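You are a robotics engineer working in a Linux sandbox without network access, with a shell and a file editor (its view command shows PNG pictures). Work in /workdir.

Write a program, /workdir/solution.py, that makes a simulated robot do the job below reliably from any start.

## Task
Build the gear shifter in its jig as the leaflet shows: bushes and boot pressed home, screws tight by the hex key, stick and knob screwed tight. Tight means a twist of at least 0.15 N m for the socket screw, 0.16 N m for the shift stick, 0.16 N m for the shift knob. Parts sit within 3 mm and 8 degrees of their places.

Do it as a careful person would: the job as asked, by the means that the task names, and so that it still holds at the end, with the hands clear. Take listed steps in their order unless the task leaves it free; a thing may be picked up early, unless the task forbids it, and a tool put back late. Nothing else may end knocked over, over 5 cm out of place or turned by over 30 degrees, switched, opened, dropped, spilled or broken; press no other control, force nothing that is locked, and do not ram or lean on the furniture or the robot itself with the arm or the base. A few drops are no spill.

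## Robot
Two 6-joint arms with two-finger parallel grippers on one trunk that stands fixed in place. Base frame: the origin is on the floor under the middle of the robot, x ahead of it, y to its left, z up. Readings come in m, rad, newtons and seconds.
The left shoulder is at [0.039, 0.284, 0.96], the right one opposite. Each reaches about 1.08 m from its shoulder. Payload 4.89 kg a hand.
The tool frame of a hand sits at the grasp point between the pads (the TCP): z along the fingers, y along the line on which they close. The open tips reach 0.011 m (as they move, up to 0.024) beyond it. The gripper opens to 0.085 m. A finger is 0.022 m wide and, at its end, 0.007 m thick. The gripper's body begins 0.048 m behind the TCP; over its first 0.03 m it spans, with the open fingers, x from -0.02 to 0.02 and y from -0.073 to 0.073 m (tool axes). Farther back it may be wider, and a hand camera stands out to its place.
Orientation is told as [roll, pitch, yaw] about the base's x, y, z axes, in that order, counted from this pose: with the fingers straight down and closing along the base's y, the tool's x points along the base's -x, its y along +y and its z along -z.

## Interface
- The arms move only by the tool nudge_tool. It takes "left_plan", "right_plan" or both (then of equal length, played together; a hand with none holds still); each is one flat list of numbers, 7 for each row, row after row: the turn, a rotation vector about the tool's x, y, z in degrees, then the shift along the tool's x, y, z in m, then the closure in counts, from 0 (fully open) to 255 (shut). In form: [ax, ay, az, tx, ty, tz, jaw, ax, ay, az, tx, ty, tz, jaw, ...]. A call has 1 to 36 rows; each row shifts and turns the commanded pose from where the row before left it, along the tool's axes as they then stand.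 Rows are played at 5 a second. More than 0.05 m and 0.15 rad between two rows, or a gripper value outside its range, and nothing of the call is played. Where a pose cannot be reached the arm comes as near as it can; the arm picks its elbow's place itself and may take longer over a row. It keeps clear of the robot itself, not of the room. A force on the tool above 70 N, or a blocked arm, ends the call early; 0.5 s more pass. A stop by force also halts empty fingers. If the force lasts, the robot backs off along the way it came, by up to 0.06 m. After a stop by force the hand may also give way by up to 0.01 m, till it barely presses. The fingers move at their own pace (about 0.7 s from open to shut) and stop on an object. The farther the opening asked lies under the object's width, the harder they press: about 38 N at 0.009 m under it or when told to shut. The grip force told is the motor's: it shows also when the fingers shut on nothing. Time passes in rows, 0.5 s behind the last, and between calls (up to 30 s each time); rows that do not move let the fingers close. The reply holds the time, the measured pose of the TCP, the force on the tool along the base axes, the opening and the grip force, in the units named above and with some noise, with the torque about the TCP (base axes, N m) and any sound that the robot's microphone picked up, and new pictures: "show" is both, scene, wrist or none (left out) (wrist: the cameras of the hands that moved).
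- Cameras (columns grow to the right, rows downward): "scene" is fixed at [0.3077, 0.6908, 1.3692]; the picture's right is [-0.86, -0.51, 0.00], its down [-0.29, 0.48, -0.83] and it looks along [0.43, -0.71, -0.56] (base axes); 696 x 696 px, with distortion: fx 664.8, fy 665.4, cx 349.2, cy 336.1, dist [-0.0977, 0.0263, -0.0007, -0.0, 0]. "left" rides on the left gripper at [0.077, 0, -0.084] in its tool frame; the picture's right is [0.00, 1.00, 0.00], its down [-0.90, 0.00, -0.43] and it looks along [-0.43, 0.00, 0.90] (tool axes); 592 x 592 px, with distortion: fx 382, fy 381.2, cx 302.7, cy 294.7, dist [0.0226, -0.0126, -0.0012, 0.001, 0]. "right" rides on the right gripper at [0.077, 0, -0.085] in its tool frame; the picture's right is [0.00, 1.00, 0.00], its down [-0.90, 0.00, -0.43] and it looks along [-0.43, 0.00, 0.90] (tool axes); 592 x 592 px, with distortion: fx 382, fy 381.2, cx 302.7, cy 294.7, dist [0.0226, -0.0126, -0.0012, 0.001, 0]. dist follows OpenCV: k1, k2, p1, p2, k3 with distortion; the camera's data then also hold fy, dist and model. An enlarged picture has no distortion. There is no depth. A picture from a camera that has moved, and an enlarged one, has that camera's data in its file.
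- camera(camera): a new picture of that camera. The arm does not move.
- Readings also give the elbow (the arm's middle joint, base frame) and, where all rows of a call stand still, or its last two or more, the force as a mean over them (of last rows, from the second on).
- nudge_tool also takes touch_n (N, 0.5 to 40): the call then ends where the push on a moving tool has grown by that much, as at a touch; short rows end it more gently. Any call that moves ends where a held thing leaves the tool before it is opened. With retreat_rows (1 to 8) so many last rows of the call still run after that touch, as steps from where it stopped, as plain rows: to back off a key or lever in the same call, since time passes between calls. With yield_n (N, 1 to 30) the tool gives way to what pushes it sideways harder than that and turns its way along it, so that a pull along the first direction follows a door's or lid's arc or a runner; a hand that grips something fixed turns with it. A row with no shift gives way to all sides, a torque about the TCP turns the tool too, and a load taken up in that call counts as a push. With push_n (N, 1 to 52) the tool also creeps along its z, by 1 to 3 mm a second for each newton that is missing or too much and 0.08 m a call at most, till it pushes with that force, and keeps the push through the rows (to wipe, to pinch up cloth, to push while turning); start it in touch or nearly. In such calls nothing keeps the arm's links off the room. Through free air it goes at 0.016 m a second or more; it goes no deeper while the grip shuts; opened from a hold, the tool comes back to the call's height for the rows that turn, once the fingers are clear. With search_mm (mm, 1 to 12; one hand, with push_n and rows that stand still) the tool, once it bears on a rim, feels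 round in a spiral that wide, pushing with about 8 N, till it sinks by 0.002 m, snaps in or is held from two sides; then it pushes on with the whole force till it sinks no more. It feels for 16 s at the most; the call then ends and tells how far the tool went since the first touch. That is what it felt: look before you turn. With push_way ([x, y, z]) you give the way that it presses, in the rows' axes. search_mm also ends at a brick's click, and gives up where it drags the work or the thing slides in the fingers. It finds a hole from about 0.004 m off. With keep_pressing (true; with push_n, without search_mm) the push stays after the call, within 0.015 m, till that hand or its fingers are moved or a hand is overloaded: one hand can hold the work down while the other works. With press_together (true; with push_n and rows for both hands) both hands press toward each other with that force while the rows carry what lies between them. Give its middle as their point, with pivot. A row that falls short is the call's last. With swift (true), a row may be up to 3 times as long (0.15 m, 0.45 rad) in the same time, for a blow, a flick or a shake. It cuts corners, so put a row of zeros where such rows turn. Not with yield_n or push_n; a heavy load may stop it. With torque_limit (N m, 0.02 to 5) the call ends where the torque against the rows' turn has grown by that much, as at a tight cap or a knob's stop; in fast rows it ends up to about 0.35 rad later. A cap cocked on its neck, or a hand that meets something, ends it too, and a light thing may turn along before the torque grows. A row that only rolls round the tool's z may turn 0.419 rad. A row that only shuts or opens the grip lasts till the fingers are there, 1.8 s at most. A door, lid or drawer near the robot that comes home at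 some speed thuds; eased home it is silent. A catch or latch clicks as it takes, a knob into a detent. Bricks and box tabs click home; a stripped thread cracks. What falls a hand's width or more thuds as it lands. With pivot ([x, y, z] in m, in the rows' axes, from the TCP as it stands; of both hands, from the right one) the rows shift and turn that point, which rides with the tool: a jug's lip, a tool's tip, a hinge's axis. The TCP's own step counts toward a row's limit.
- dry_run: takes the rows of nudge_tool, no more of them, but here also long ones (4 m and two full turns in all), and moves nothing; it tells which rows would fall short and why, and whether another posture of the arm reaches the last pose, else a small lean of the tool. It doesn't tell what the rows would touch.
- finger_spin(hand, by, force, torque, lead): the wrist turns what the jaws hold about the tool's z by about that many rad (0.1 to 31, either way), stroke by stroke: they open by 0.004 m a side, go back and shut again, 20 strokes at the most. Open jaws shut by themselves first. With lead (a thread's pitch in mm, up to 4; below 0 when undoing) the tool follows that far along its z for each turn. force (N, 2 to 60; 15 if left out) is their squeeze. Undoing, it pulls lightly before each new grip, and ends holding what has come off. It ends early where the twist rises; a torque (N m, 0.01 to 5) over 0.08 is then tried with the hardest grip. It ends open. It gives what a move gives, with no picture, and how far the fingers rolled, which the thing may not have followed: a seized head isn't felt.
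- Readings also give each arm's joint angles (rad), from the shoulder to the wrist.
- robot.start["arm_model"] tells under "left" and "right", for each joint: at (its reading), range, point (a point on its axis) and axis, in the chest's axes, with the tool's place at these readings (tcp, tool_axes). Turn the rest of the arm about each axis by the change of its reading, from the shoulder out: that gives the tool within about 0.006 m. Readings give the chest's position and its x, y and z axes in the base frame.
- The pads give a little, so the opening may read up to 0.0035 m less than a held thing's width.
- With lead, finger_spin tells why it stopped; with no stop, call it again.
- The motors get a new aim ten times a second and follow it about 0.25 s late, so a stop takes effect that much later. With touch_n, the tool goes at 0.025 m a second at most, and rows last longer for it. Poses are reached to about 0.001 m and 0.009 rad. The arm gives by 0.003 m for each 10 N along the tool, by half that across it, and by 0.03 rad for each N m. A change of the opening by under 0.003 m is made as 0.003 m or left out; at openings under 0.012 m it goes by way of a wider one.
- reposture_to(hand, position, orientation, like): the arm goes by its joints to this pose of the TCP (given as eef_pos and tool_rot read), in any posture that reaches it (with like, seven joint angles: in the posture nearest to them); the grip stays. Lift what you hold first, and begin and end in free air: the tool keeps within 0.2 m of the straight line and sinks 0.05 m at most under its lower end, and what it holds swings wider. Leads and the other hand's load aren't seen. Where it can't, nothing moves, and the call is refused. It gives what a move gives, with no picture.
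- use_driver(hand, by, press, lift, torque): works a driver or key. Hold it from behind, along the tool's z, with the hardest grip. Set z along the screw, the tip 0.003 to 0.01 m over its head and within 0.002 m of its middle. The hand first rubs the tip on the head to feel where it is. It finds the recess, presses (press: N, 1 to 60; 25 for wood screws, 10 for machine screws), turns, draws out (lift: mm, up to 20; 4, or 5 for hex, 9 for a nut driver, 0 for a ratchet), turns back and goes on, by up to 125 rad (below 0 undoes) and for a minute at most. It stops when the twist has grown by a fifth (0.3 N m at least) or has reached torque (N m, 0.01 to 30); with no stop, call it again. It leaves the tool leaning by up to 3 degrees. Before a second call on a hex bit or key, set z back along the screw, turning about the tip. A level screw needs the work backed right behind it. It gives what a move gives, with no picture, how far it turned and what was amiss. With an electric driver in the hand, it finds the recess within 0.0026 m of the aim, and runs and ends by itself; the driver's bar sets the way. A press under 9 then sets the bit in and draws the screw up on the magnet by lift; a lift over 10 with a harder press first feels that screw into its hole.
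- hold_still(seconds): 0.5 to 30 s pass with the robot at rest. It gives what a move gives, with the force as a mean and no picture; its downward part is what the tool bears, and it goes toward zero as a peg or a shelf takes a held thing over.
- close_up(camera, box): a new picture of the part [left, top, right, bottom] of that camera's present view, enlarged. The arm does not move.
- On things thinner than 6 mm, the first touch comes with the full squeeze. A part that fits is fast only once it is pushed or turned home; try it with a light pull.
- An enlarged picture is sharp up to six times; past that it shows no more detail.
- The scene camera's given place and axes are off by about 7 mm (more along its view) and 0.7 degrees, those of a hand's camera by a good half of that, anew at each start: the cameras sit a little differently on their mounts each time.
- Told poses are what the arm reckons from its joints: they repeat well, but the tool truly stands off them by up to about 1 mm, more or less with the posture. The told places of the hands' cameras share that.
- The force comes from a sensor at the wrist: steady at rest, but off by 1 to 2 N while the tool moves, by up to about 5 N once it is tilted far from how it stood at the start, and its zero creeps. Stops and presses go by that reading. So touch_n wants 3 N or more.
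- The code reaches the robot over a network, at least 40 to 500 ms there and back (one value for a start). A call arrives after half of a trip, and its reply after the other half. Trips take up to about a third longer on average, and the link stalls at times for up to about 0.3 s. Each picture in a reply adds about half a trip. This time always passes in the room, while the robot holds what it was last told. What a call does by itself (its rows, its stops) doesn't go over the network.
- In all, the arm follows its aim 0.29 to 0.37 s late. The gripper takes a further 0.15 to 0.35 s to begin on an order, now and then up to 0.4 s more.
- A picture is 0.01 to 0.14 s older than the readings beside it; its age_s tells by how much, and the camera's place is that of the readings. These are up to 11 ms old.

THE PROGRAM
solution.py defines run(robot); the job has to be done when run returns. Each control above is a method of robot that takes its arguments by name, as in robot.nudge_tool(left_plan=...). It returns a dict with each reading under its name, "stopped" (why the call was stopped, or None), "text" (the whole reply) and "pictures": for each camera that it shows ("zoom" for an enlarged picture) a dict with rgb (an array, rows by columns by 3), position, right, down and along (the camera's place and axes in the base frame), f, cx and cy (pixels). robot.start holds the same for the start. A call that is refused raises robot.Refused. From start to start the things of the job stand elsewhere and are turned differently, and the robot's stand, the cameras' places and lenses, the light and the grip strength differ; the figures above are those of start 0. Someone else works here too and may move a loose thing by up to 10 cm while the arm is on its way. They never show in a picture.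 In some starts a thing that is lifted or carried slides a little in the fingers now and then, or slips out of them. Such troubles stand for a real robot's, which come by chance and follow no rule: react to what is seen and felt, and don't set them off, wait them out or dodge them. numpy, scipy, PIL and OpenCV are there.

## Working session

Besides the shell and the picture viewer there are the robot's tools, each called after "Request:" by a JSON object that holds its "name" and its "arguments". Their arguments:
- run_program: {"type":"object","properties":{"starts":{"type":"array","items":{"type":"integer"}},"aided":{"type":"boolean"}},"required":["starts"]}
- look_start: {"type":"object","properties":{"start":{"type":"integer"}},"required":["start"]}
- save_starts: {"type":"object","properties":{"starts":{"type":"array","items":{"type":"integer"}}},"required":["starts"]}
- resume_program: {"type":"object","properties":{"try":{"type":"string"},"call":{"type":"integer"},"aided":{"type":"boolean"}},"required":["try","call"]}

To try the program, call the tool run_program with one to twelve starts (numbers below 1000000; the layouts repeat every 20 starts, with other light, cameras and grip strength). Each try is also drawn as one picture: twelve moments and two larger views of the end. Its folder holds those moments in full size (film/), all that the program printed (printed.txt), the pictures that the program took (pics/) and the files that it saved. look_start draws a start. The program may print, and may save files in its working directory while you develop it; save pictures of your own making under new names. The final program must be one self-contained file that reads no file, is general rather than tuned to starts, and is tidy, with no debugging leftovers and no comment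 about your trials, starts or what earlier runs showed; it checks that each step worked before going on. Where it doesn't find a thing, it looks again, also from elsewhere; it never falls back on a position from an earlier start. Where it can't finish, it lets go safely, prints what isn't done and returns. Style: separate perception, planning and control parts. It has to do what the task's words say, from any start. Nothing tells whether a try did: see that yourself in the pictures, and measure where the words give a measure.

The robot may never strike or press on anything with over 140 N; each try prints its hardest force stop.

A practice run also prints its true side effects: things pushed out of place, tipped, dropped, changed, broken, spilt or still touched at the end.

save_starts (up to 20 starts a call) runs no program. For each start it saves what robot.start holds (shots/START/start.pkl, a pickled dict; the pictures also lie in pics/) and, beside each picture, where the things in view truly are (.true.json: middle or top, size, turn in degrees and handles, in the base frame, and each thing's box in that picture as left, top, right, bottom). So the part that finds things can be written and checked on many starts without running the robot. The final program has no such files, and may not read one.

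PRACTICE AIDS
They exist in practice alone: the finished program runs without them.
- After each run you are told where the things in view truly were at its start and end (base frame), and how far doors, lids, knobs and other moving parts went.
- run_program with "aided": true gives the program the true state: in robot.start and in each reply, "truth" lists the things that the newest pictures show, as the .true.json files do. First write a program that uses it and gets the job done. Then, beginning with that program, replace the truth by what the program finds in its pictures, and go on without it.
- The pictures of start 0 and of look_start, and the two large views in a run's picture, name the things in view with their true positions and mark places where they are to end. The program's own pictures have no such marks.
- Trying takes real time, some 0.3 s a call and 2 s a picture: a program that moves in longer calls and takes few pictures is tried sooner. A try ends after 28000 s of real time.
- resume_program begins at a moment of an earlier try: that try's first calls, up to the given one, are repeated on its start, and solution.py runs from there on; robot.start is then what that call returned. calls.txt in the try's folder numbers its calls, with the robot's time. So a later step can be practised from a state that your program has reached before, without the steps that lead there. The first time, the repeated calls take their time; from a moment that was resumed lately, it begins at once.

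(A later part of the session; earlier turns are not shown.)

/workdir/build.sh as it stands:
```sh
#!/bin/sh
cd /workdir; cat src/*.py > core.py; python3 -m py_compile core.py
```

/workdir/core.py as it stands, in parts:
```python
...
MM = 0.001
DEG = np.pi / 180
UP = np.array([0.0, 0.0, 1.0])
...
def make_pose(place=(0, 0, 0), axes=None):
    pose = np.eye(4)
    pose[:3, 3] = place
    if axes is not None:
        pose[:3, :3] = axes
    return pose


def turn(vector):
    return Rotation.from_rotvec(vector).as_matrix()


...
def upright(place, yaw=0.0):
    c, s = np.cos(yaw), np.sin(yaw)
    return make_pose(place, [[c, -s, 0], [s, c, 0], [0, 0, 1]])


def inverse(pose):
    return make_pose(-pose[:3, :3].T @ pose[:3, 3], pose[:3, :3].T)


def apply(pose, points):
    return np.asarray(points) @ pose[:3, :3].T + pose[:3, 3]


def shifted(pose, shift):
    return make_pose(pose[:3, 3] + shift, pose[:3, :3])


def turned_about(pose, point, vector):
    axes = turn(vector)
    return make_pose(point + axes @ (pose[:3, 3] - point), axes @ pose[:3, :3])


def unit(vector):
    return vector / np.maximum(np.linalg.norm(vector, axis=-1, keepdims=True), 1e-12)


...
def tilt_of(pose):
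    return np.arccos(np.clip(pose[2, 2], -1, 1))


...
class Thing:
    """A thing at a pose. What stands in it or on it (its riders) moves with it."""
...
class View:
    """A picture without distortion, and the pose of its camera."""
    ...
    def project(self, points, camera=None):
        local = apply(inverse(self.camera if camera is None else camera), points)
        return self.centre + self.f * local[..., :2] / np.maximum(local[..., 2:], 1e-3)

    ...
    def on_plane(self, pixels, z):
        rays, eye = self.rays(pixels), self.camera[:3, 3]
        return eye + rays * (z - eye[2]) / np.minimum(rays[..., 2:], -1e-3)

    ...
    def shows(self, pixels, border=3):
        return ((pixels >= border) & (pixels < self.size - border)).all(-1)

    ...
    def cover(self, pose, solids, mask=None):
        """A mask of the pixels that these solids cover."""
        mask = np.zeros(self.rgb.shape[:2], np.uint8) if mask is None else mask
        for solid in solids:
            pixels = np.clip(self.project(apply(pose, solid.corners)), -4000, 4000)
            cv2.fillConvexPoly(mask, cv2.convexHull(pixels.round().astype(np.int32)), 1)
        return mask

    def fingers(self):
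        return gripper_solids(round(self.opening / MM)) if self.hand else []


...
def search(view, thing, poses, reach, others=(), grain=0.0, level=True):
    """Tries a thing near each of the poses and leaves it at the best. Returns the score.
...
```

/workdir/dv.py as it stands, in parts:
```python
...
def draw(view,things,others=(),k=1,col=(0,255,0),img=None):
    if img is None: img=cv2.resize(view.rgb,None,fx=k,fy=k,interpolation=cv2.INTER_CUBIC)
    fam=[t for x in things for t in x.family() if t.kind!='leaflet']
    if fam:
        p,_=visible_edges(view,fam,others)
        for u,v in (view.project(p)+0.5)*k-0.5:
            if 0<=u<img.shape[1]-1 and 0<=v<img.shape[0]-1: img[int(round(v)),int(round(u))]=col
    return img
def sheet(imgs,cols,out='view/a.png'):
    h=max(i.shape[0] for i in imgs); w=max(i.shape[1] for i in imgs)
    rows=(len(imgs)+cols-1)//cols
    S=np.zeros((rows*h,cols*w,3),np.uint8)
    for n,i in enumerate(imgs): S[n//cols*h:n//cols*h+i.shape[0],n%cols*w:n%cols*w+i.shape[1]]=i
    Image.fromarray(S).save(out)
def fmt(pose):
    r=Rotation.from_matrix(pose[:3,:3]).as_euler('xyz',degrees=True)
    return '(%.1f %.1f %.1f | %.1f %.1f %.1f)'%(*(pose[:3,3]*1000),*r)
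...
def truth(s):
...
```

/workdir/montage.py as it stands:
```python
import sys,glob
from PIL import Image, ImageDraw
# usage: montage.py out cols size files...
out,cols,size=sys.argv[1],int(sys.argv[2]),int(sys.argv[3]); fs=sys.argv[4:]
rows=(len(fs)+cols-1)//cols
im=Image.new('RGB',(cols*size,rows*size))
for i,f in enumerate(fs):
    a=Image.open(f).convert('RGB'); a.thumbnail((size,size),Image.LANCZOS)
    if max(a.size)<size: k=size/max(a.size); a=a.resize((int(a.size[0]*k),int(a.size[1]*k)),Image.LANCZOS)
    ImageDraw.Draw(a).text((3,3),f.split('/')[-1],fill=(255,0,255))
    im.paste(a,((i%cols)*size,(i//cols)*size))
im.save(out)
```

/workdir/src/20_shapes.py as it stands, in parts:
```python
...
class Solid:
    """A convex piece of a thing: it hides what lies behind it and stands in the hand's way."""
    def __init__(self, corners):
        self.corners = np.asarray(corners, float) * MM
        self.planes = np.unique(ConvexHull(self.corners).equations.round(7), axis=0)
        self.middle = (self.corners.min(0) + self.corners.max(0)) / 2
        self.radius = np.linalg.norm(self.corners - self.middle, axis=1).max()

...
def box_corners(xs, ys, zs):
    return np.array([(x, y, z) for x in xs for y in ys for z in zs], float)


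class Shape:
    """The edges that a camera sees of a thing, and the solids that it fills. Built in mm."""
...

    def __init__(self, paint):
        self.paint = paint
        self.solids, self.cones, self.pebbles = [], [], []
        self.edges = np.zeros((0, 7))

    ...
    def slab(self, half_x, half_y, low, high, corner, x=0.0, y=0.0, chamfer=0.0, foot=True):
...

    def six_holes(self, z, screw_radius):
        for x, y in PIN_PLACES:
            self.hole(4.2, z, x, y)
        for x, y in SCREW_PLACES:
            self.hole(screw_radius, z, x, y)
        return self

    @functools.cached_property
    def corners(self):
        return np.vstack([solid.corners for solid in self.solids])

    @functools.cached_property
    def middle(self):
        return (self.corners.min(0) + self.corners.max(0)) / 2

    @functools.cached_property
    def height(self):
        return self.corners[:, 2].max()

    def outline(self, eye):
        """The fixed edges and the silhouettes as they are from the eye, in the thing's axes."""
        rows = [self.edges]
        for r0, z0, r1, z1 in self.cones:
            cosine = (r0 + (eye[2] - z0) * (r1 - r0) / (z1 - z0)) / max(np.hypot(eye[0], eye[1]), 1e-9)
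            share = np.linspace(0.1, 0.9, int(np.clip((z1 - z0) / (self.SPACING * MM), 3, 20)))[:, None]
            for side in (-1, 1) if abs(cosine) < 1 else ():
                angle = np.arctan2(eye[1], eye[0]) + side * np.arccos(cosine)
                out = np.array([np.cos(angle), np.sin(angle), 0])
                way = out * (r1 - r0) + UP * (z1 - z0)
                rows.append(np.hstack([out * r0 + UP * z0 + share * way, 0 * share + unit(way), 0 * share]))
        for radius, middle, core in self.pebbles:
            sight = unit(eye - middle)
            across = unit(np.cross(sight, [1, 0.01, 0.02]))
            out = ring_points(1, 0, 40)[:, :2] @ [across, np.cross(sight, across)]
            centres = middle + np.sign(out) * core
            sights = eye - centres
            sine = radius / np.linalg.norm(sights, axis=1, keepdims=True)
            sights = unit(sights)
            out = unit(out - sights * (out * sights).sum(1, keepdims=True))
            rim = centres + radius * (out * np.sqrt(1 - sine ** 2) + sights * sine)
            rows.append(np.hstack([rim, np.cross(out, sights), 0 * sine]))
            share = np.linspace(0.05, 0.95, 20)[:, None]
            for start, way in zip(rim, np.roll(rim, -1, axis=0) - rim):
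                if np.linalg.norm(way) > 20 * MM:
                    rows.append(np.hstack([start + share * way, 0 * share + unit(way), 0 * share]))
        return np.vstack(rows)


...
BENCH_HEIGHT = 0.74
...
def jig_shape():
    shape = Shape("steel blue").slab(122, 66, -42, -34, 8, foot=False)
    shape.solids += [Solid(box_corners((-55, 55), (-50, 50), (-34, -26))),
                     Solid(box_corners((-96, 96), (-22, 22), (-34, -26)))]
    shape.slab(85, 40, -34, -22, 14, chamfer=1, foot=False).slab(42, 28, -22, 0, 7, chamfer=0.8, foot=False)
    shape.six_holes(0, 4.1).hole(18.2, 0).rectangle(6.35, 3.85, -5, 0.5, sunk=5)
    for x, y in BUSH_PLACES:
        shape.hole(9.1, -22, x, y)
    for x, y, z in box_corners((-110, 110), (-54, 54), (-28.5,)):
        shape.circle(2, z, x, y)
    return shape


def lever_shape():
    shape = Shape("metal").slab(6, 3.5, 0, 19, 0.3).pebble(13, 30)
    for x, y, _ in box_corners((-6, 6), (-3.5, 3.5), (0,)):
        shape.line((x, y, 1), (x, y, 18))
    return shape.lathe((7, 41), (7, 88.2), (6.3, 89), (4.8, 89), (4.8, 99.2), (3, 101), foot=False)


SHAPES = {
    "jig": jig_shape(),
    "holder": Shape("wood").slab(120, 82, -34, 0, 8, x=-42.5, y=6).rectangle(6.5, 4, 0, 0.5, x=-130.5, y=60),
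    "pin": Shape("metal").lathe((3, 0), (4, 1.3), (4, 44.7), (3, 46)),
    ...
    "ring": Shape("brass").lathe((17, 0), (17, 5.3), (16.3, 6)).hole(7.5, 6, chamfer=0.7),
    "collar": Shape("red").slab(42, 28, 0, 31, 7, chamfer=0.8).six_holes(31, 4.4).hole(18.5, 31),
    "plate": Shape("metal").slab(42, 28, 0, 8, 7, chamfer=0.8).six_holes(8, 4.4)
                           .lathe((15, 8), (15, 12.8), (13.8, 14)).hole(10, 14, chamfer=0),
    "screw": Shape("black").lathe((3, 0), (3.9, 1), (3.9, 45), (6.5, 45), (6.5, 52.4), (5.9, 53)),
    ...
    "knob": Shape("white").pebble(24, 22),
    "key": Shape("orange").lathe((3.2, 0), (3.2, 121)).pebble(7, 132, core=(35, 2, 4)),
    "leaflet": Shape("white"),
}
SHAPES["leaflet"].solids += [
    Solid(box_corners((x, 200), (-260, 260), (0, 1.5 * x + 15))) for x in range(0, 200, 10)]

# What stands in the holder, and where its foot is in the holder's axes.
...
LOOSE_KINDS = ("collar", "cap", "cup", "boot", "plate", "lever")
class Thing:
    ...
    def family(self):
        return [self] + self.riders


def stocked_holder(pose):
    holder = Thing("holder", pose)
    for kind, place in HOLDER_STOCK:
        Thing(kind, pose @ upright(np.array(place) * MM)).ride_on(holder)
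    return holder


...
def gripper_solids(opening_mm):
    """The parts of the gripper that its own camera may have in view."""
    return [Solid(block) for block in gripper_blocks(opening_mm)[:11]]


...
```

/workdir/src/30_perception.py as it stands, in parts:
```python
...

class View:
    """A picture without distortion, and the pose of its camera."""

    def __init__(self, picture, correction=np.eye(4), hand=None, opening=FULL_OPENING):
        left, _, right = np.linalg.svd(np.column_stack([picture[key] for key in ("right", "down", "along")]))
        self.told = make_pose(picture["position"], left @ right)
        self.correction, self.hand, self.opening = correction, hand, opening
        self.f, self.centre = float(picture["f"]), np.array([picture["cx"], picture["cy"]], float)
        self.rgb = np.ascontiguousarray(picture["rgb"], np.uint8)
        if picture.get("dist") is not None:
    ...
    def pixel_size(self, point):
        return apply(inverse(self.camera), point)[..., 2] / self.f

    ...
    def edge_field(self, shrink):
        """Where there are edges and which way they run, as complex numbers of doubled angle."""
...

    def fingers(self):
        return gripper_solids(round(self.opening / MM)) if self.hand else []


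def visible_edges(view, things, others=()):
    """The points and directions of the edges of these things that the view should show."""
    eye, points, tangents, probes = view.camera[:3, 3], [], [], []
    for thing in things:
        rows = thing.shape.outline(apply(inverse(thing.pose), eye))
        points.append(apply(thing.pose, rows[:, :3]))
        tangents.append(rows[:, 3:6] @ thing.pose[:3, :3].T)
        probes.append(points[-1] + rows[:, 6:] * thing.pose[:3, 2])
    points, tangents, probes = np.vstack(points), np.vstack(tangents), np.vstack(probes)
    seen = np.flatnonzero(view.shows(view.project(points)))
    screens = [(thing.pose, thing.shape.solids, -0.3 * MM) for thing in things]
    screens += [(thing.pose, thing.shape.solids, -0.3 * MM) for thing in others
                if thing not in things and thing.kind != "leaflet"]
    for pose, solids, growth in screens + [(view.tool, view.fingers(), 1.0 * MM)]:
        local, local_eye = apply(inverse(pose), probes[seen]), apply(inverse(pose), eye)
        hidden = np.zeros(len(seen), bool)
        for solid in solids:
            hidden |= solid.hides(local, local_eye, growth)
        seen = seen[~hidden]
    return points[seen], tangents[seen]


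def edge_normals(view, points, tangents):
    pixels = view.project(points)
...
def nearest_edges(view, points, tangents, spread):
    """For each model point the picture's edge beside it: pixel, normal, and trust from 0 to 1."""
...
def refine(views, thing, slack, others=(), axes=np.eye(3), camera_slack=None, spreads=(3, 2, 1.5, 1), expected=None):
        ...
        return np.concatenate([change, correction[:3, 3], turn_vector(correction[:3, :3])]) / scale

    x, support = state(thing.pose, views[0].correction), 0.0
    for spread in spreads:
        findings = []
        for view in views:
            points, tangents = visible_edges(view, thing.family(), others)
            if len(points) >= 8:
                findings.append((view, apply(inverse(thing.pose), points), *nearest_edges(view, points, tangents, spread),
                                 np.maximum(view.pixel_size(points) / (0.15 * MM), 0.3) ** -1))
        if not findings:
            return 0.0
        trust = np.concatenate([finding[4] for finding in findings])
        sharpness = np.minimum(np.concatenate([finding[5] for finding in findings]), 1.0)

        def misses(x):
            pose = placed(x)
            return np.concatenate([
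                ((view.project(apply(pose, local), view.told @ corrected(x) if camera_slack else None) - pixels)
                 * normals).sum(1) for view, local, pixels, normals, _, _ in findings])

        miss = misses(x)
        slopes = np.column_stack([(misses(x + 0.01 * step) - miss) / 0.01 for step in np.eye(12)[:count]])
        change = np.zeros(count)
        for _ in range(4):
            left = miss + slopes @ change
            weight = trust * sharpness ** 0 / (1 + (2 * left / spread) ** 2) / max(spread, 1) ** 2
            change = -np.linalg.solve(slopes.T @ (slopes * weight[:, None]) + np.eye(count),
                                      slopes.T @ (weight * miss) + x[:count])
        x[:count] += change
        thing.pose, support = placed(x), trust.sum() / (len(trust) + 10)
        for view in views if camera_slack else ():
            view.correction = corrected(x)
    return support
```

View /workdir/view/a.png

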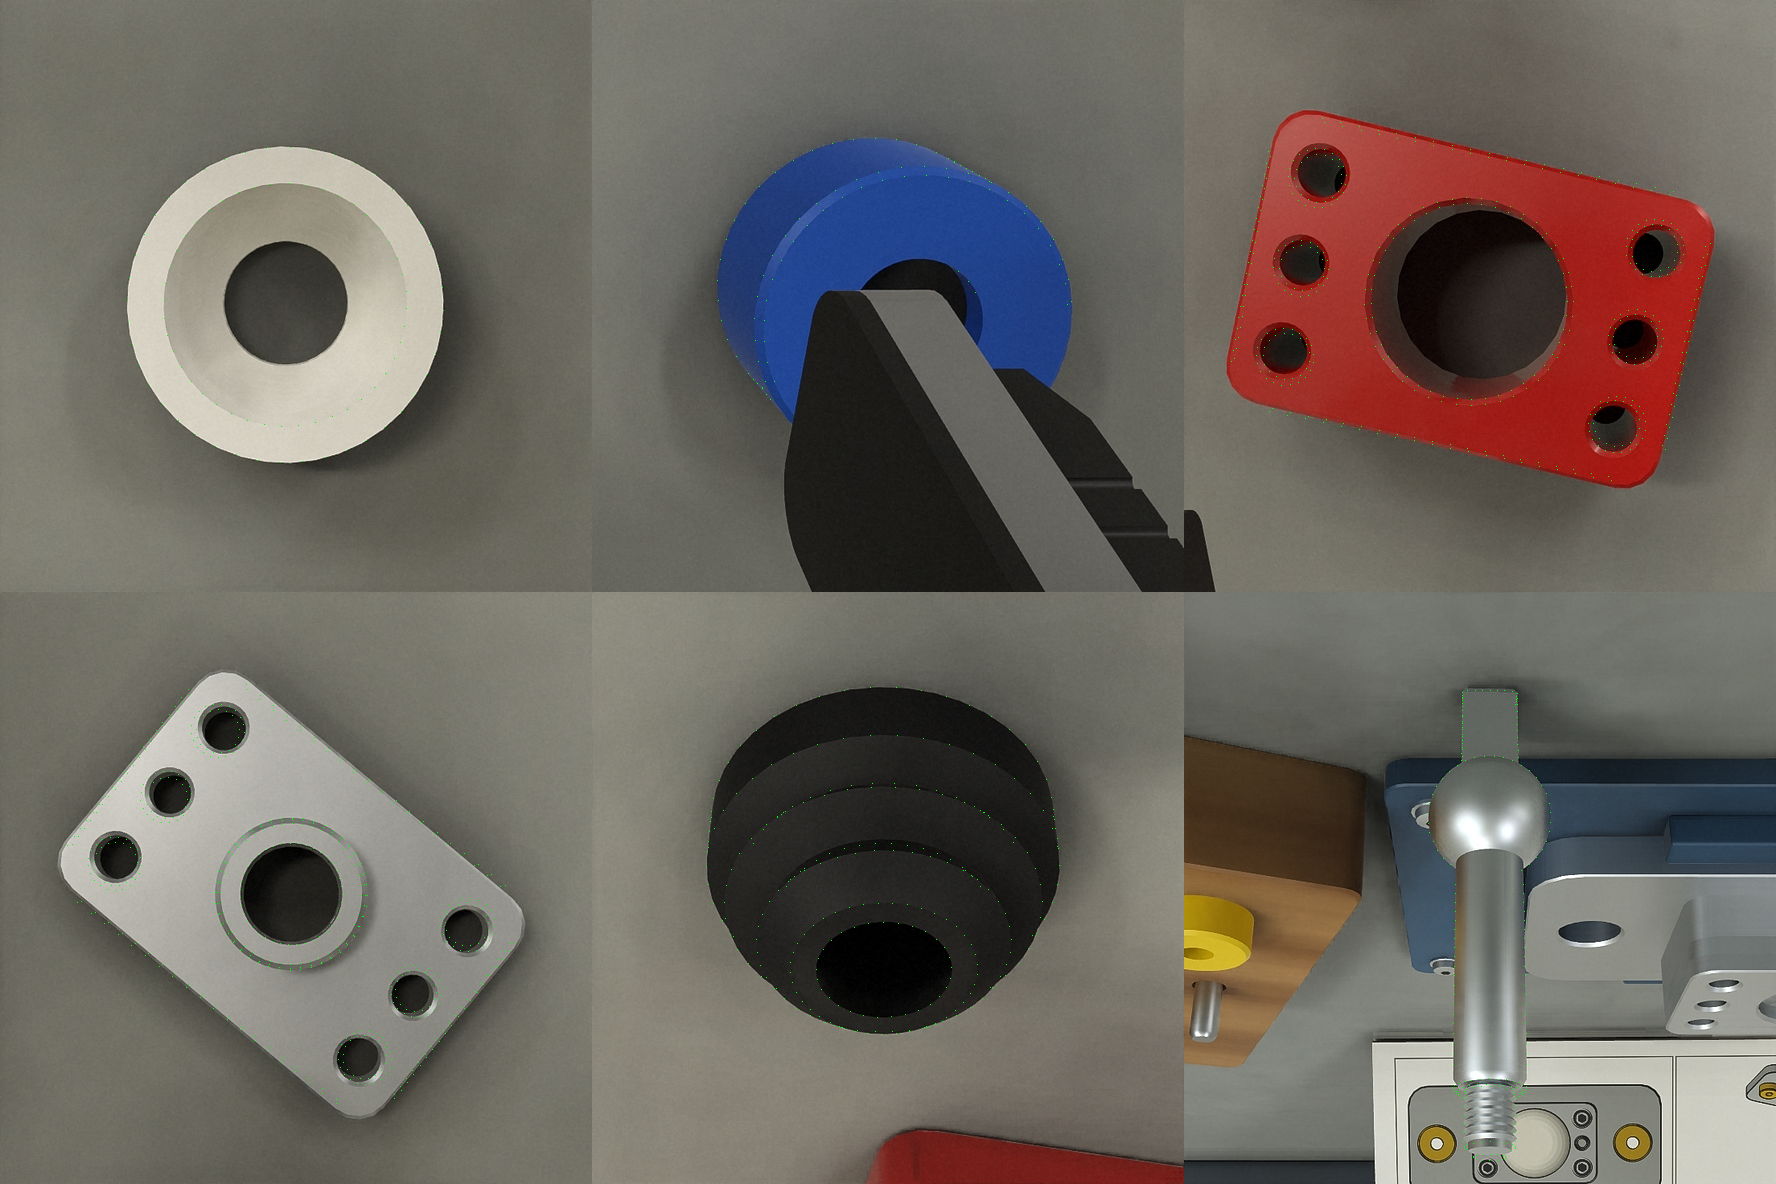

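```bash
cd /workdir && cat > t2.py <<'EOF'
from dv import *
stats={}
for s in range(20):
    T=truth(s); st=pickle.load(open(f'shots/{s}/start.pkl','rb'))
    for cam in ('left','right'):
        v=View(st['pictures'][cam],hand=cam)
        uv=np.stack(np.meshgrid(np.arange(592),np.arange(592)),-1)
        P=v.on_plane(uv,0.74)
        fing=cv2.dilate(v.cover(v.tool,v.fingers()),np.ones((15,15),np.uint8))
        m=(P[...,0]>0.65)&(P[...,0]<0.98)&(abs(P[...,1])<0.48)&(fing==0)
        bench=np.median(v.rgb[m],0)
        stats.setdefault('bench',[]).append(bench)
        rel=v.rgb/bench
        for k,ts in T.items():
            for t in ts:
                if t['tilt']>5: continue
                th=Thing(k,upright([*t['centre'][:2],t['foot_top_z'][0]],t['yaw']*DEG))
                if k in('pin','screw','knob'): continue
                if not v.shows(v.project(th.middle),20): continue
                sc=search(v,th,[th.pose],0.012)
                c=v.cover(th.pose,th.shape.solids)
                if (c&fing).any(): continue
                c=cv2.erode(c,np.ones((3,3),np.uint8))
                px=rel[c>0]
                stats.setdefault(k,[]).append(np.concatenate([np.median(px,0),[sc]]))
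np.set_printoptions(precision=2,suppress=True,linewidth=150)
for k,a in stats.items():
    a=np.array(a); print(k,len(a),'min',a.min(0),'med',np.median(a,0),'max',a.max(0))
EOF
python3 t2.py; python3 montage.py view/a.png 3 600 shots/1/pics/000_scene.png shots/4/pics/000_scene.png shots/10/pics/000_scene.png runs/005_start13/pics/001_right.png runs/005_start13/pics/002_left.png runs/005_start15/pics/002_left.png
```

```text
bench 40 min [115. 103.  76.] med [144.  135.5 125. ] max [196. 179. 160.]
cup 17 min [1.27 1.25 1.25 0.68] med [1.42 1.43 1.46 0.75] max [1.57 1.59 1.65 0.8 ]
cap 16 min [0.28 0.54 1.16 0.78] med [0.33 0.62 1.3  0.84] max [0.37 0.74 1.45 0.87]
collar 11 min [0.95 0.29 0.26 0.78] med [1.15 0.39 0.36 0.83] max [1.31 0.45 0.41 0.87]
plate 14 min [1.   0.99 1.01 0.64] med [1.11 1.11 1.13 0.74] max [1.28 1.29 1.35 0.79]
boot 15 min [0.19 0.19 0.19 0.57] med [0.25 0.25 0.26 0.62] max [0.3  0.29 0.3  0.69]
lever 9 min [0.84 0.77 0.77 0.24] med [0.89 0.94 0.94 0.4 ] max [0.95 0.97 0.99 0.54]
ring 20 min [0.98 0.75 0.31 0.53] med [1.13 0.98 0.45 0.74] max [1.23 1.04 0.5  0.84]
bush 36 min [1.28 1.12 0.19 0.35] med [1.52 1.42 0.27 0.77] max [1.72 1.67 0.57 0.85]
stick 10 min [0.26 0.24 0.22 0.52] med [0.26 0.25 0.23 0.59] max [0.28 0.26 0.25 0.61]
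```

View /workdir/view/a.png

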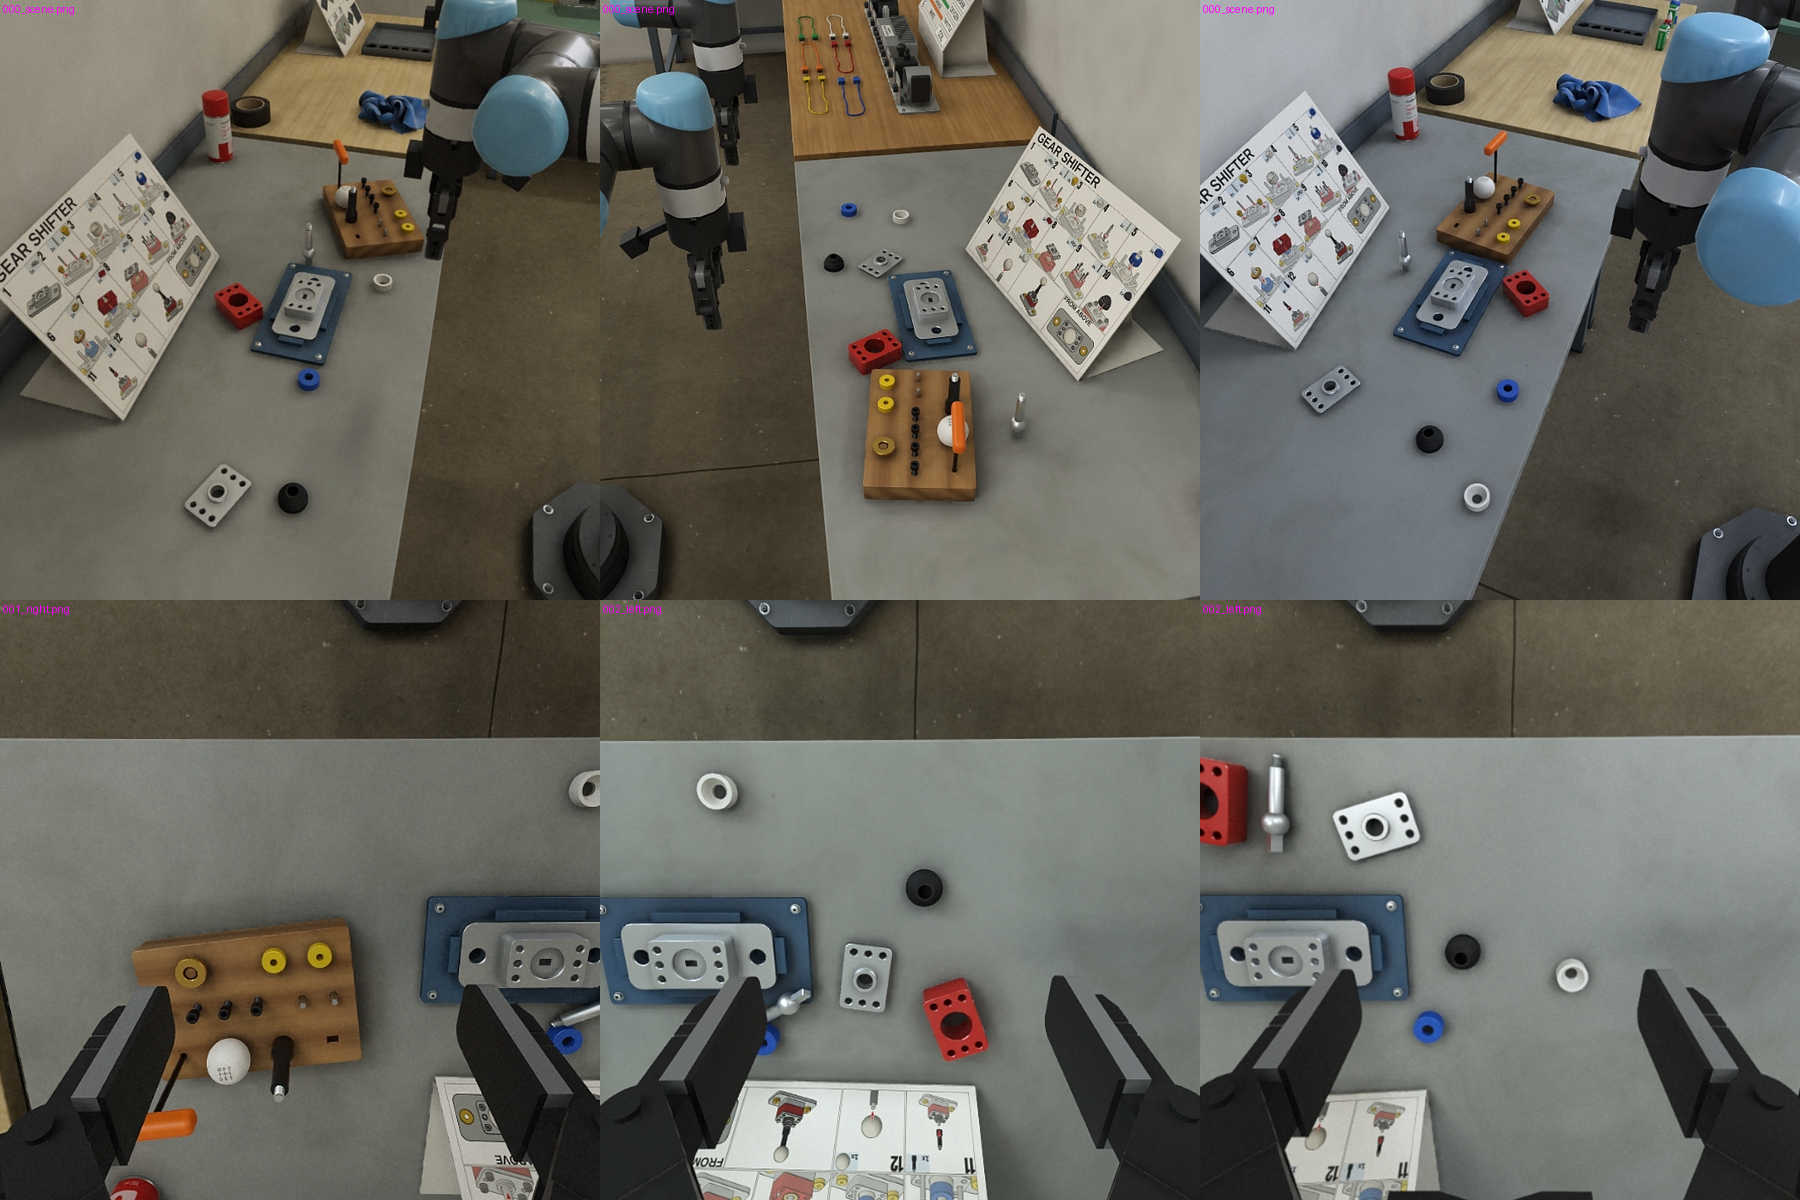

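```bash
cd /workdir && cat > t3.py <<'EOF'
from dv import *
from scipy.optimize import least_squares
for s,pts in ((4,[(367,248),(480,379),(440,127),(580,238)]),(1,[(124,419),(219,256),None,(130,134)]),(10,[(95,348),(189,208),None,(106,91)])):
    p=pickle.load(open(f'shots/{s}/start.pkl','rb'))['pictures']['scene']
    K=np.array([[p['f'],0,p['cx']],[0,p['fy'],p['cy']],[0,0,1]])
    v=View(p)
    def und(q): 
        u=cv2.undistortPoints(np.array([[q]],float)*1.16,K,np.array(p['dist'],float))[0,0]; return u*v.f+v.centre
    a,b=v.on_plane(und(pts[0]),0.742),v.on_plane(und(pts[1]),0.742)
    w=unit(b-a); n=np.cross(UP,w); n*=np.sign(n[0])
    f=lambda x: v.project(b+n*x[0]+UP*x[1])-und(pts[3])
    r=least_squares(f,[0.1,0.2]); print(s,a.round(3),b.round(3),np.linalg.norm(b-a).round(3),r.x.round(3),r.fun.round(1), np.degrees(np.arctan2(r.x[1],r.x[0])))
EOF
python3 t3.py
```

```text
4 [0.987 0.234 0.742] [ 1.101 -0.177  0.742] 0.427 [0.146 0.262] [0. 0.] 60.908742960327004
1 [1.029 0.332 0.742] [ 1.033 -0.089  0.742] 0.421 [0.151 0.26 ] [0. 0.] 59.84578694204644
10 [1.103 0.168 0.742] [ 1.143 -0.244  0.742] 0.414 [0.142 0.263] [ 0. -0.] 61.7299180732283
```

```bash
cd /workdir && python3 - <<'EOF'
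import re
s=open('src/20_shapes.py').read()
s=s.replace('''    def __init__(self, paint):
        self.paint = paint
''','''    def __init__(self, paint, period=0):
        """period: the turn in degrees after which it looks the same again; 0 for a round thing."""
        self.paint, self.period = paint, period * DEG
''')
s=s.replace('''    def outline(self, eye):''','''    @functools.cached_property
    def spread(self):
        return np.linalg.norm((self.corners - self.middle)[:, :2], axis=1).max()

    def resting(self, axes):
        """The pose with these axes in which it touches a plane, with its middle over the origin."""
        foot = -axes @ self.middle
        foot[2] = -(self.corners @ axes.T)[:, 2].min()
        return make_pose(foot, axes)

    @functools.cached_property
    def toppled_poses(self):
        """The ways in which it can lie on a plane, other than upright."""
        poses = []
        for way in np.eye(3)[:2 if self.period else 1]:
            tries = [self.resting(turn(way * angle * DEG)) for angle in range(0, 184, 2)]
            level = np.array([apply(pose, self.middle)[2] for pose in tries])
            poses += [tries[i] for i in range(20, 91) if level[i] <= level[max(i - 8, 0):i + 9].min()]
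        return poses

    def outline(self, eye):''')
s=s.replace('Shape("steel blue")','Shape("steel blue", 180)').replace('shape = Shape("metal").slab(6, 3.5','shape = Shape("metal", 180).slab(6, 3.5')
s=s.replace('Shape("wood")','Shape("wood", 360)').replace('Shape("red")','Shape("red", 180)').replace('"plate": Shape("metal").slab(42, 28, 0, 8, 7, chamfer=0.8).six_holes(8, 4.4)\n                           .lathe','"plate": Shape("metal", 180).slab(42, 28, 0, 8, 7, chamfer=0.8).six_holes(8, 4.4)\n                                .lathe').replace('Shape("orange")','Shape("orange", 180)')
s=s.replace('''    "leaflet": Shape("white"),
}
SHAPES["leaflet"].solids += [
    Solid(box_corners((x, 200), (-260, 260), (0, 1.5 * x + 15))) for x in range(0, 200, 10)]
''','''    "leaflet": leaflet_shape(),
}
''')
s=s.replace('''SHAPES = {''','''def leaflet_shape():
    """A sheet that slants back from its foot, which is its y axis."""
    shape = Shape("white", 360)
    shape.solids.append(Solid([(x, y, z) for y in (-212, 212) for x, z in ((-4, 0), (146, 262), (170, 0))]))
    return shape


SHAPES = {''')
open('src/20_shapes.py','w').write(s)

s=open('src/30_perception.py').read()
s=s.replace('''                findings.append((view, apply(inverse(thing.pose), points), *nearest_edges(view, points, tangents, spread),
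                                 np.maximum(view.pixel_size(points) / (0.15 * MM), 0.3) ** -1))
''','''                pixels, normals, trust = nearest_edges(view, points, tangents, spread)
                doubt = np.maximum(SHAPE_ERROR / view.pixel_size(points), 0.7) ** 2 * max(1.0, trust.sum() / 60)
                findings.append((view, apply(inverse(thing.pose), points), pixels, normals, trust, doubt))
''')
s=s.replace('''        trust = np.concatenate([finding[4] for finding in findings])
        sharpness = np.minimum(np.concatenate([finding[5] for finding in findings]), 1.0)
''','''        trust, doubt = (np.concatenate([finding[column] for finding in findings]) for column in (4, 5))
''')
s=s.replace("weight = trust * sharpness ** 0 / (1 + (2 * left / spread) ** 2) / max(spread, 1) ** 2","weight = trust / doubt / (1 + (2 * left / spread) ** 2)")
s=s.replace('''class View:
''','''SHAPE_ERROR = 0.12 * MM
WORK_AREA = ((0.55, -0.62), (1.2, 0.62))

# A paint against the bench's grey: log(red / green), log(blue / green), log(green); then how far each may be off.
PAINTS = {
    "white": ((0, 0, 0.42), (0.15, 0.15, 0.2)), "black": ((0, 0, -1.5), (0.25, 0.25, 0.45)),
    "metal": ((0, 0, 0), (0.15, 0.15, 0.7)), "red": ((1.1, -0.08, -1), (0.35, 0.3, 0.6)),
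    "blue": ((-0.65, 0.75, -0.5), (0.35, 0.2, 0.5)), "steel blue": ((-0.5, 0.33, -0.55), (0.22, 0.16, 0.5)),
    "yellow": ((0.07, -1.6, 0.3), (0.15, 0.5, 0.4)), "brass": ((0.14, -0.8, -0.05), (0.13, 0.25, 0.5)),
    "wood": ((0.43, -0.68, -0.25), (0.14, 0.25, 0.5)), "orange": ((0.72, -1.3, -0.1), (0.2, 0.5, 0.5)),
}


class View:
''')
s=s.replace('''    def fingers(self):
        return gripper_solids(round(self.opening / MM)) if self.hand else []
''','''    def fingers(self):
        return gripper_solids(round(self.opening / MM)) if self.hand else []

    @functools.cached_property
    def on_bench(self):
        """A mask of the pixels that show the work area and not the fingers."""
        spots = self.on_plane(np.stack(np.meshgrid(*map(np.arange, self.size)), -1), BENCH_HEIGHT)[..., :2]
        fingers = widened(self.cover(self.tool, self.fingers()), 9)
        return ((spots > WORK_AREA[0]) & (spots < WORK_AREA[1])).all(2) & (fingers == 0)

    @functools.cached_property
    def hues(self):
        """The picture in the terms of PAINTS. The bench is the commonest of its nearly grey tones."""
        tones = np.log(cv2.GaussianBlur(self.rgb.astype(np.float32), (0, 0), 0.7) + 4)
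        hues = np.dstack([tones[..., 0] - tones[..., 1], tones[..., 2] - tones[..., 1], tones[..., 1]])
        greys = hues[self.on_bench & (np.abs(hues[..., :2]) < (0.3, 0.45)).all(2) & (self.rgb[..., 1] > 70)]
        return hues - np.median(greys if len(greys) else hues.reshape(-1, 3), axis=0)

    def painted(self, paint):
        """For each pixel, how much it looks like this paint, from 0 to 1."""
        hue, leeway = np.float32(PAINTS[paint])
        return np.exp(-0.25 * (((self.hues - hue) / leeway) ** 4).sum(2))


def widened(mask, pixels):
    return cv2.dilate(mask, cv2.getStructuringElement(cv2.MORPH_ELLIPSE, (2 * pixels + 1,) * 2))
''')
s=s.replace('''    screens += [(thing.pose, thing.shape.solids, -0.3 * MM) for thing in others
                if thing not in things and thing.kind != "leaflet"]
''','''    screens += [(thing.pose, thing.shape.solids, -0.3 * MM) for thing in others if thing not in things]
''')
s+='''def spun(thing, pose, angles, axis=UP):
    """The pose turned about the thing's middle by each of the angles."""
    return [turned_about(pose, apply(pose, thing.shape.middle), axis * angle) for angle in angles]


def home_in(view, thing, reach, yaw_reach, others=()):
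    """Searches a thing that rests somewhere near its pose, from coarse to fine. Returns the score."""
    finest = max(view.pixel_size(thing.middle), 0.3 * MM)
    grain, score = max(finest, reach / 20, thing.shape.spread * yaw_reach / 16), 0.0
    radius = np.linalg.norm(apply(thing.pose, thing.shape.corners)[:, :2] - thing.middle[:2], axis=1).max()
    turns = thing.shape.period or tilt_of(thing.pose) > 20 * DEG and tilt_of(thing.pose) < 160 * DEG
    while True:
        step = 2 * grain / radius
        count = int(np.ceil(yaw_reach / step)) if turns else 0
        score = search(view, thing, spun(thing, thing.pose, np.arange(-count, count + 1) * step), reach, others, grain)
        if grain <= finest:
            return score
        grain, reach, yaw_reach = max(grain / 2.5, finest), 3 * grain, min(step * 0.75, yaw_reach)


def new_thing(kind, pose):
    return stocked_holder(pose) if kind == "holder" else Thing(kind, pose)


def seeds(view, kind, known):
    """Pixels where the paint of this kind gathers and no known thing explains it, with their strengths."""
    shape = SHAPES[kind]
    free = np.zeros(view.rgb.shape[:2], np.uint8)
    for thing in known:
        view.cover(thing.pose, thing.shape.solids, free)
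    free = view.on_bench & (widened(free, 3) == 0)
    signal = view.painted(shape.paint) * free
    if shape.paint == "metal":
        signal *= np.abs(view.edge_field(1))
    width = np.sort(np.ptp(shape.corners, axis=0))[1] / view.pixel_size(view.on_plane(view.centre, BENCH_HEIGHT))
    shrink = max(1, int(width / 12))
    signal = cv2.resize(signal, None, fx=1 / shrink, fy=1 / shrink, interpolation=cv2.INTER_AREA)
    sigma = max(width / shrink / 2.5, 3)
    signal = cv2.GaussianBlur(signal, (0, 0), sigma) - cv2.GaussianBlur(signal, (0, 0), 2.5 * sigma)
    rows, columns = np.nonzero((signal > 0.03) & (signal == widened(signal, int(2 * sigma))))
    return [(signal[v, u], (np.array([u, v]) + 0.5) * shrink) for v, u in zip(rows, columns)]


def paint_share(view, thing):
    """How much of what the view shows of a thing has the thing's paint."""
    mask = (view.cover(thing.pose, thing.shape.solids) > 0) & view.on_bench
    return view.painted(thing.shape.paint)[mask].mean() if mask.any() else 0.0


def detect(views, kind, known, rests=(np.eye(4),), tries=4):
    """The likeliest places of a thing of this kind that rests in one of these ways, as (score, thing)."""
    shape, found = SHAPES[kind], []
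    floor = BENCH_HEIGHT - shape.corners[:, 2].min()
    spots = [(strength, view, pixel) for view in views for strength, pixel in seeds(view, kind, known)]
    for _, view, pixel in sorted(spots, key=lambda spot: -spot[0])[:tries]:
        for rest in rests:
            lying = 20 * DEG < tilt_of(rest) < 160 * DEG
            rest = shifted(rest, floor * UP)
            middle = apply(rest, shape.middle)
            thing = new_thing(kind, shifted(rest, view.on_plane(pixel, middle[2]) - middle))
            size = np.ptp(shape.corners, axis=0).max()
            score = home_in(view, thing, 0.35 * size + 5 * MM, np.pi if lying else shape.period / 2)
            found.append((score * min(1.0, paint_share(view, thing) / 0.3), thing))
        if max(score for score, _ in found) > 0.68:
            break
    return sorted(found, key=lambda find: -find[0])


def detect_leaflet(views):
    """The leaflet, from the near border of the largest stretch of white paper; None if there is none."""
    borders = []
    for view in views:
        paper = ((view.hues[..., 2] > 0.14) & (np.abs(view.hues[..., :2]) < 0.2).all(2) & view.on_bench).astype(np.uint8)
        paper = cv2.morphologyEx(paper, cv2.MORPH_CLOSE, np.ones((5, 5), np.uint8))
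        sharp = np.abs(view.edge_field(2)) > 0.4
        for contour in cv2.findContours(paper, cv2.RETR_EXTERNAL, cv2.CHAIN_APPROX_NONE)[0]:
            pixels = contour[:, 0]
            spots = view.on_plane(pixels, BENCH_HEIGHT)
            if cv2.contourArea(contour) > 2500 and spots[:, 0].max() > WORK_AREA[1][0] - 0.02:
                nearer = view.project(spots - (8 * MM, 0, 0)).round().astype(int).clip(0, view.size - 1)
                faces_us = view.on_bench[nearer[:, 1], nearer[:, 0]] & (paper[nearer[:, 1], nearer[:, 0]] == 0)
                halves = np.minimum(pixels // 2, view.size // 2 - 1)
                borders.append(spots[faces_us & sharp[halves[:, 1], halves[:, 0]]])
    if not borders:
        return None
    spots, best = np.vstack(borders), (0, None, None)
    for yaw in np.arange(-40, 40, 0.5) * DEG:
        local = apply(inverse(upright((0, 0, 0), yaw)), spots)
        counts, bounds = np.histogram(local[:, 0], np.arange(0.3, 1.4, 4 * MM))
        counts = np.convolve(counts, (1, 1, 1), "same")
        if counts.max() > best[0]:
            best = counts.max(), yaw, local[np.abs(local[:, 0] - bounds[counts.argmax()] - 2 * MM) < 7 * MM]
    if best[0] < 100:
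        return None
    _, yaw, foot = best
    middle = np.median(foot[:, 0]), np.percentile(foot[:, 1], (0.5, 99.5)).mean(), BENCH_HEIGHT
    return Thing("leaflet", upright(apply(upright((0, 0, 0), yaw), middle), yaw))


'''
open('src/30_perception.py','w').write(s)
EOF
./build.sh; cat > t4.py <<'EOF'
from dv import *
import sys
for k in SHAPES:
    if k not in('jig','holder','leaflet'): print(k,[round(tilt_of(p)/DEG) for p in SHAPES[k].toppled_poses],end='; ')
print()
imgs=[]
for s in map(int,sys.argv[1:]):
    T=truth(s); st=pickle.load(open(f'shots/{s}/start.pkl','rb'))
    views=[View(st['pictures'][c],hand=c) for c in('left','right')]
    t0=time.time(); known=[]; out=[]
    L=detect_leaflet(views)
    if L: known.append(L)
    for k in ('jig','holder')+LOOSE_KINDS:
        f=detect(views,k,[t for x in known for t in x.family()])
        if f:
            sc,th=f[0]
            e='' if k not in T else '%.0f'%(np.linalg.norm(th.middle[:2]-T[k][0]['centre'][:2])*1000)
            if k=='holder': e='%.0f'%(np.linalg.norm(th.riders[8].middle[:2]-T['ring'][0]['centre'][:2])*1000)
            out.append('%s %.2f/%s'%(k,sc,e))
            if sc>0.3: known.append(th)
        else: out.append(k+' -')
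    print(s,'%.1fs'%(time.time()-t0),L and fmt(L.pose),' '.join(out))
    for v in views:
        im=draw(v,known)
        if L: cv2.polylines(im,[v.project(apply(L.pose,np.array([[0,-.21,0],[0,.21,0]]))).astype(np.int32)],False,(255,0,255),1)
        imgs.append(im)
sheet(imgs[:6],3)
EOF
python3 t4.py 0 1 2 3 4 5 6 7 8 9 10 11 12 13 14 15 16 17 18 19
```

```text
pin [90]; bush [68, 180]; cup [90, 180]; lever [96, 96]; cap [90, 180]; ring [180]; collar [90, 180, 90, 180]; plate [180, 180]; screw [86, 180]; boot [180]; stick [94]; knob [62, 90, 118, 148, 180]; key [88, 74, 180]; 
0 3.8s (1055.6 28.4 740.0 | 0.0 0.0 12.0) jig 0.58/ holder 0.69/1 collar 0.81/9 cap 0.85/13 cup 0.80/7 boot 0.62/7 plate 0.77/8 lever 0.35/19
1 3.9s (1059.5 114.2 740.0 | 0.0 0.0 2.0) jig 0.67/ holder 0.75/3 collar 0.74/12 cap 0.82/8 cup 0.75/8 boot 0.61/9 plate 0.64/9 lever 0.49/9
2 3.7s (990.7 24.9 740.0 | 0.0 0.0 2.0) jig 0.10/ holder 0.73/2 collar 0.78/3 cap - cup 0.76/4 boot 0.63/2 plate 0.75/2 lever 0.50/5
3 3.7s None jig 0.31/ holder 0.75/6 collar 0.81/6 cap 0.85/5 cup 0.77/5 boot 0.35/14 plate 0.71/7 lever 0.25/202
4 4.4s None jig 0.27/ holder 0.28/150 collar 0.77/4 cap 0.79/3 cup 0.41/672 boot 0.57/2 plate 0.69/3 lever 0.27/79
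5 4.3s None jig 0.69/ holder 0.77/7 collar 0.82/5 cap - cup 0.77/6 boot 0.64/7 plate 0.34/10 lever 0.31/496
6 3.3s (1094.1 -225.0 740.0 | 0.0 0.0 3.5) jig 0.70/ holder 0.77/3 collar 0.21/12 cap - cup 0.74/3 boot 0.67/10 plate 0.72/1 lever 0.42/6
7 3.5s (1045.5 5.0 740.0 | 0.0 0.0 8.0) jig 0.75/ holder 0.60/6 collar 0.86/3 cap 0.84/2 cup 0.76/3 boot 0.64/6 plate 0.71/4 lever 0.26/652
8 4.1s (1033.9 -20.2 740.0 | 0.0 0.0 -5.5) jig 0.74/ holder 0.65/4 collar 0.79/8 cap 0.84/9 cup 0.54/14 boot 0.65/9 plate 0.74/9 lever 0.41/1
9 3.4s None jig 0.08/ holder 0.60/7 collar 0.83/2 cap 0.86/3 cup 0.24/420 boot 0.68/4 plate 0.77/2 lever 0.23/261
10 4.4s None jig 0.10/ holder 0.69/59 collar 0.83/2 cap 0.85/2 cup 0.78/3 boot 0.60/3 plate 0.62/5 lever 0.38/275
11 3.8s (1028.4 38.4 740.0 | 0.0 0.0 -3.0) jig 0.10/ holder 0.67/4 collar 0.85/4 cap 0.82/5 cup 0.74/6 boot 0.61/4 plate 0.68/6 lever 0.55/3
12 4.2s (1106.7 39.6 740.0 | 0.0 0.0 1.5) jig 0.07/ holder 0.66/10 collar 0.86/4 cap 0.84/2 cup 0.37/280 boot 0.63/8 plate 0.73/3 lever 0.25/202
13 4.1s None jig 0.12/ holder 0.64/5 collar 0.78/7 cap 0.78/7 cup 0.25/446 boot 0.64/4 plate 0.75/6 lever 0.25/236
14 3.4s (958.3 147.0 740.0 | 0.0 0.0 -14.0) jig 0.78/ holder 0.72/4 collar 0.85/7 cap 0.87/6 cup 0.79/6 boot 0.59/7 plate 0.69/9 lever 0.42/5
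15 4.1s None jig 0.71/ holder 0.21/5 collar 0.81/2 cap 0.80/3 cup 0.27/565 boot 0.67/2 plate 0.74/2 lever 0.30/32
16 4.6s None jig 0.15/ holder 0.67/1 collar 0.84/3 cap 0.85/3 cup 0.35/370 boot 0.21/914 plate 0.50/400 lever 0.29/244
17 4.5s (1063.8 36.4 740.0 | 0.0 0.0 5.5) jig 0.11/ holder 0.71/8 collar 0.78/6 cap 0.80/4 cup 0.76/3 boot 0.59/3 plate 0.66/2 lever 0.44/402
18 4.2s None jig 0.68/ holder 0.55/13 collar 0.84/2 cap 0.83/3 cup 0.68/3 boot 0.60/3 plate 0.67/3 lever 0.42/5
19 4.0s (997.4 180.6 740.0 | 0.0 0.0 3.0) jig 0.10/ holder 0.63/2 collar 0.80/10 cap 0.81/13 cup 0.71/2 boot 0.59/7 plate 0.73/9 lever 0.52/0
```

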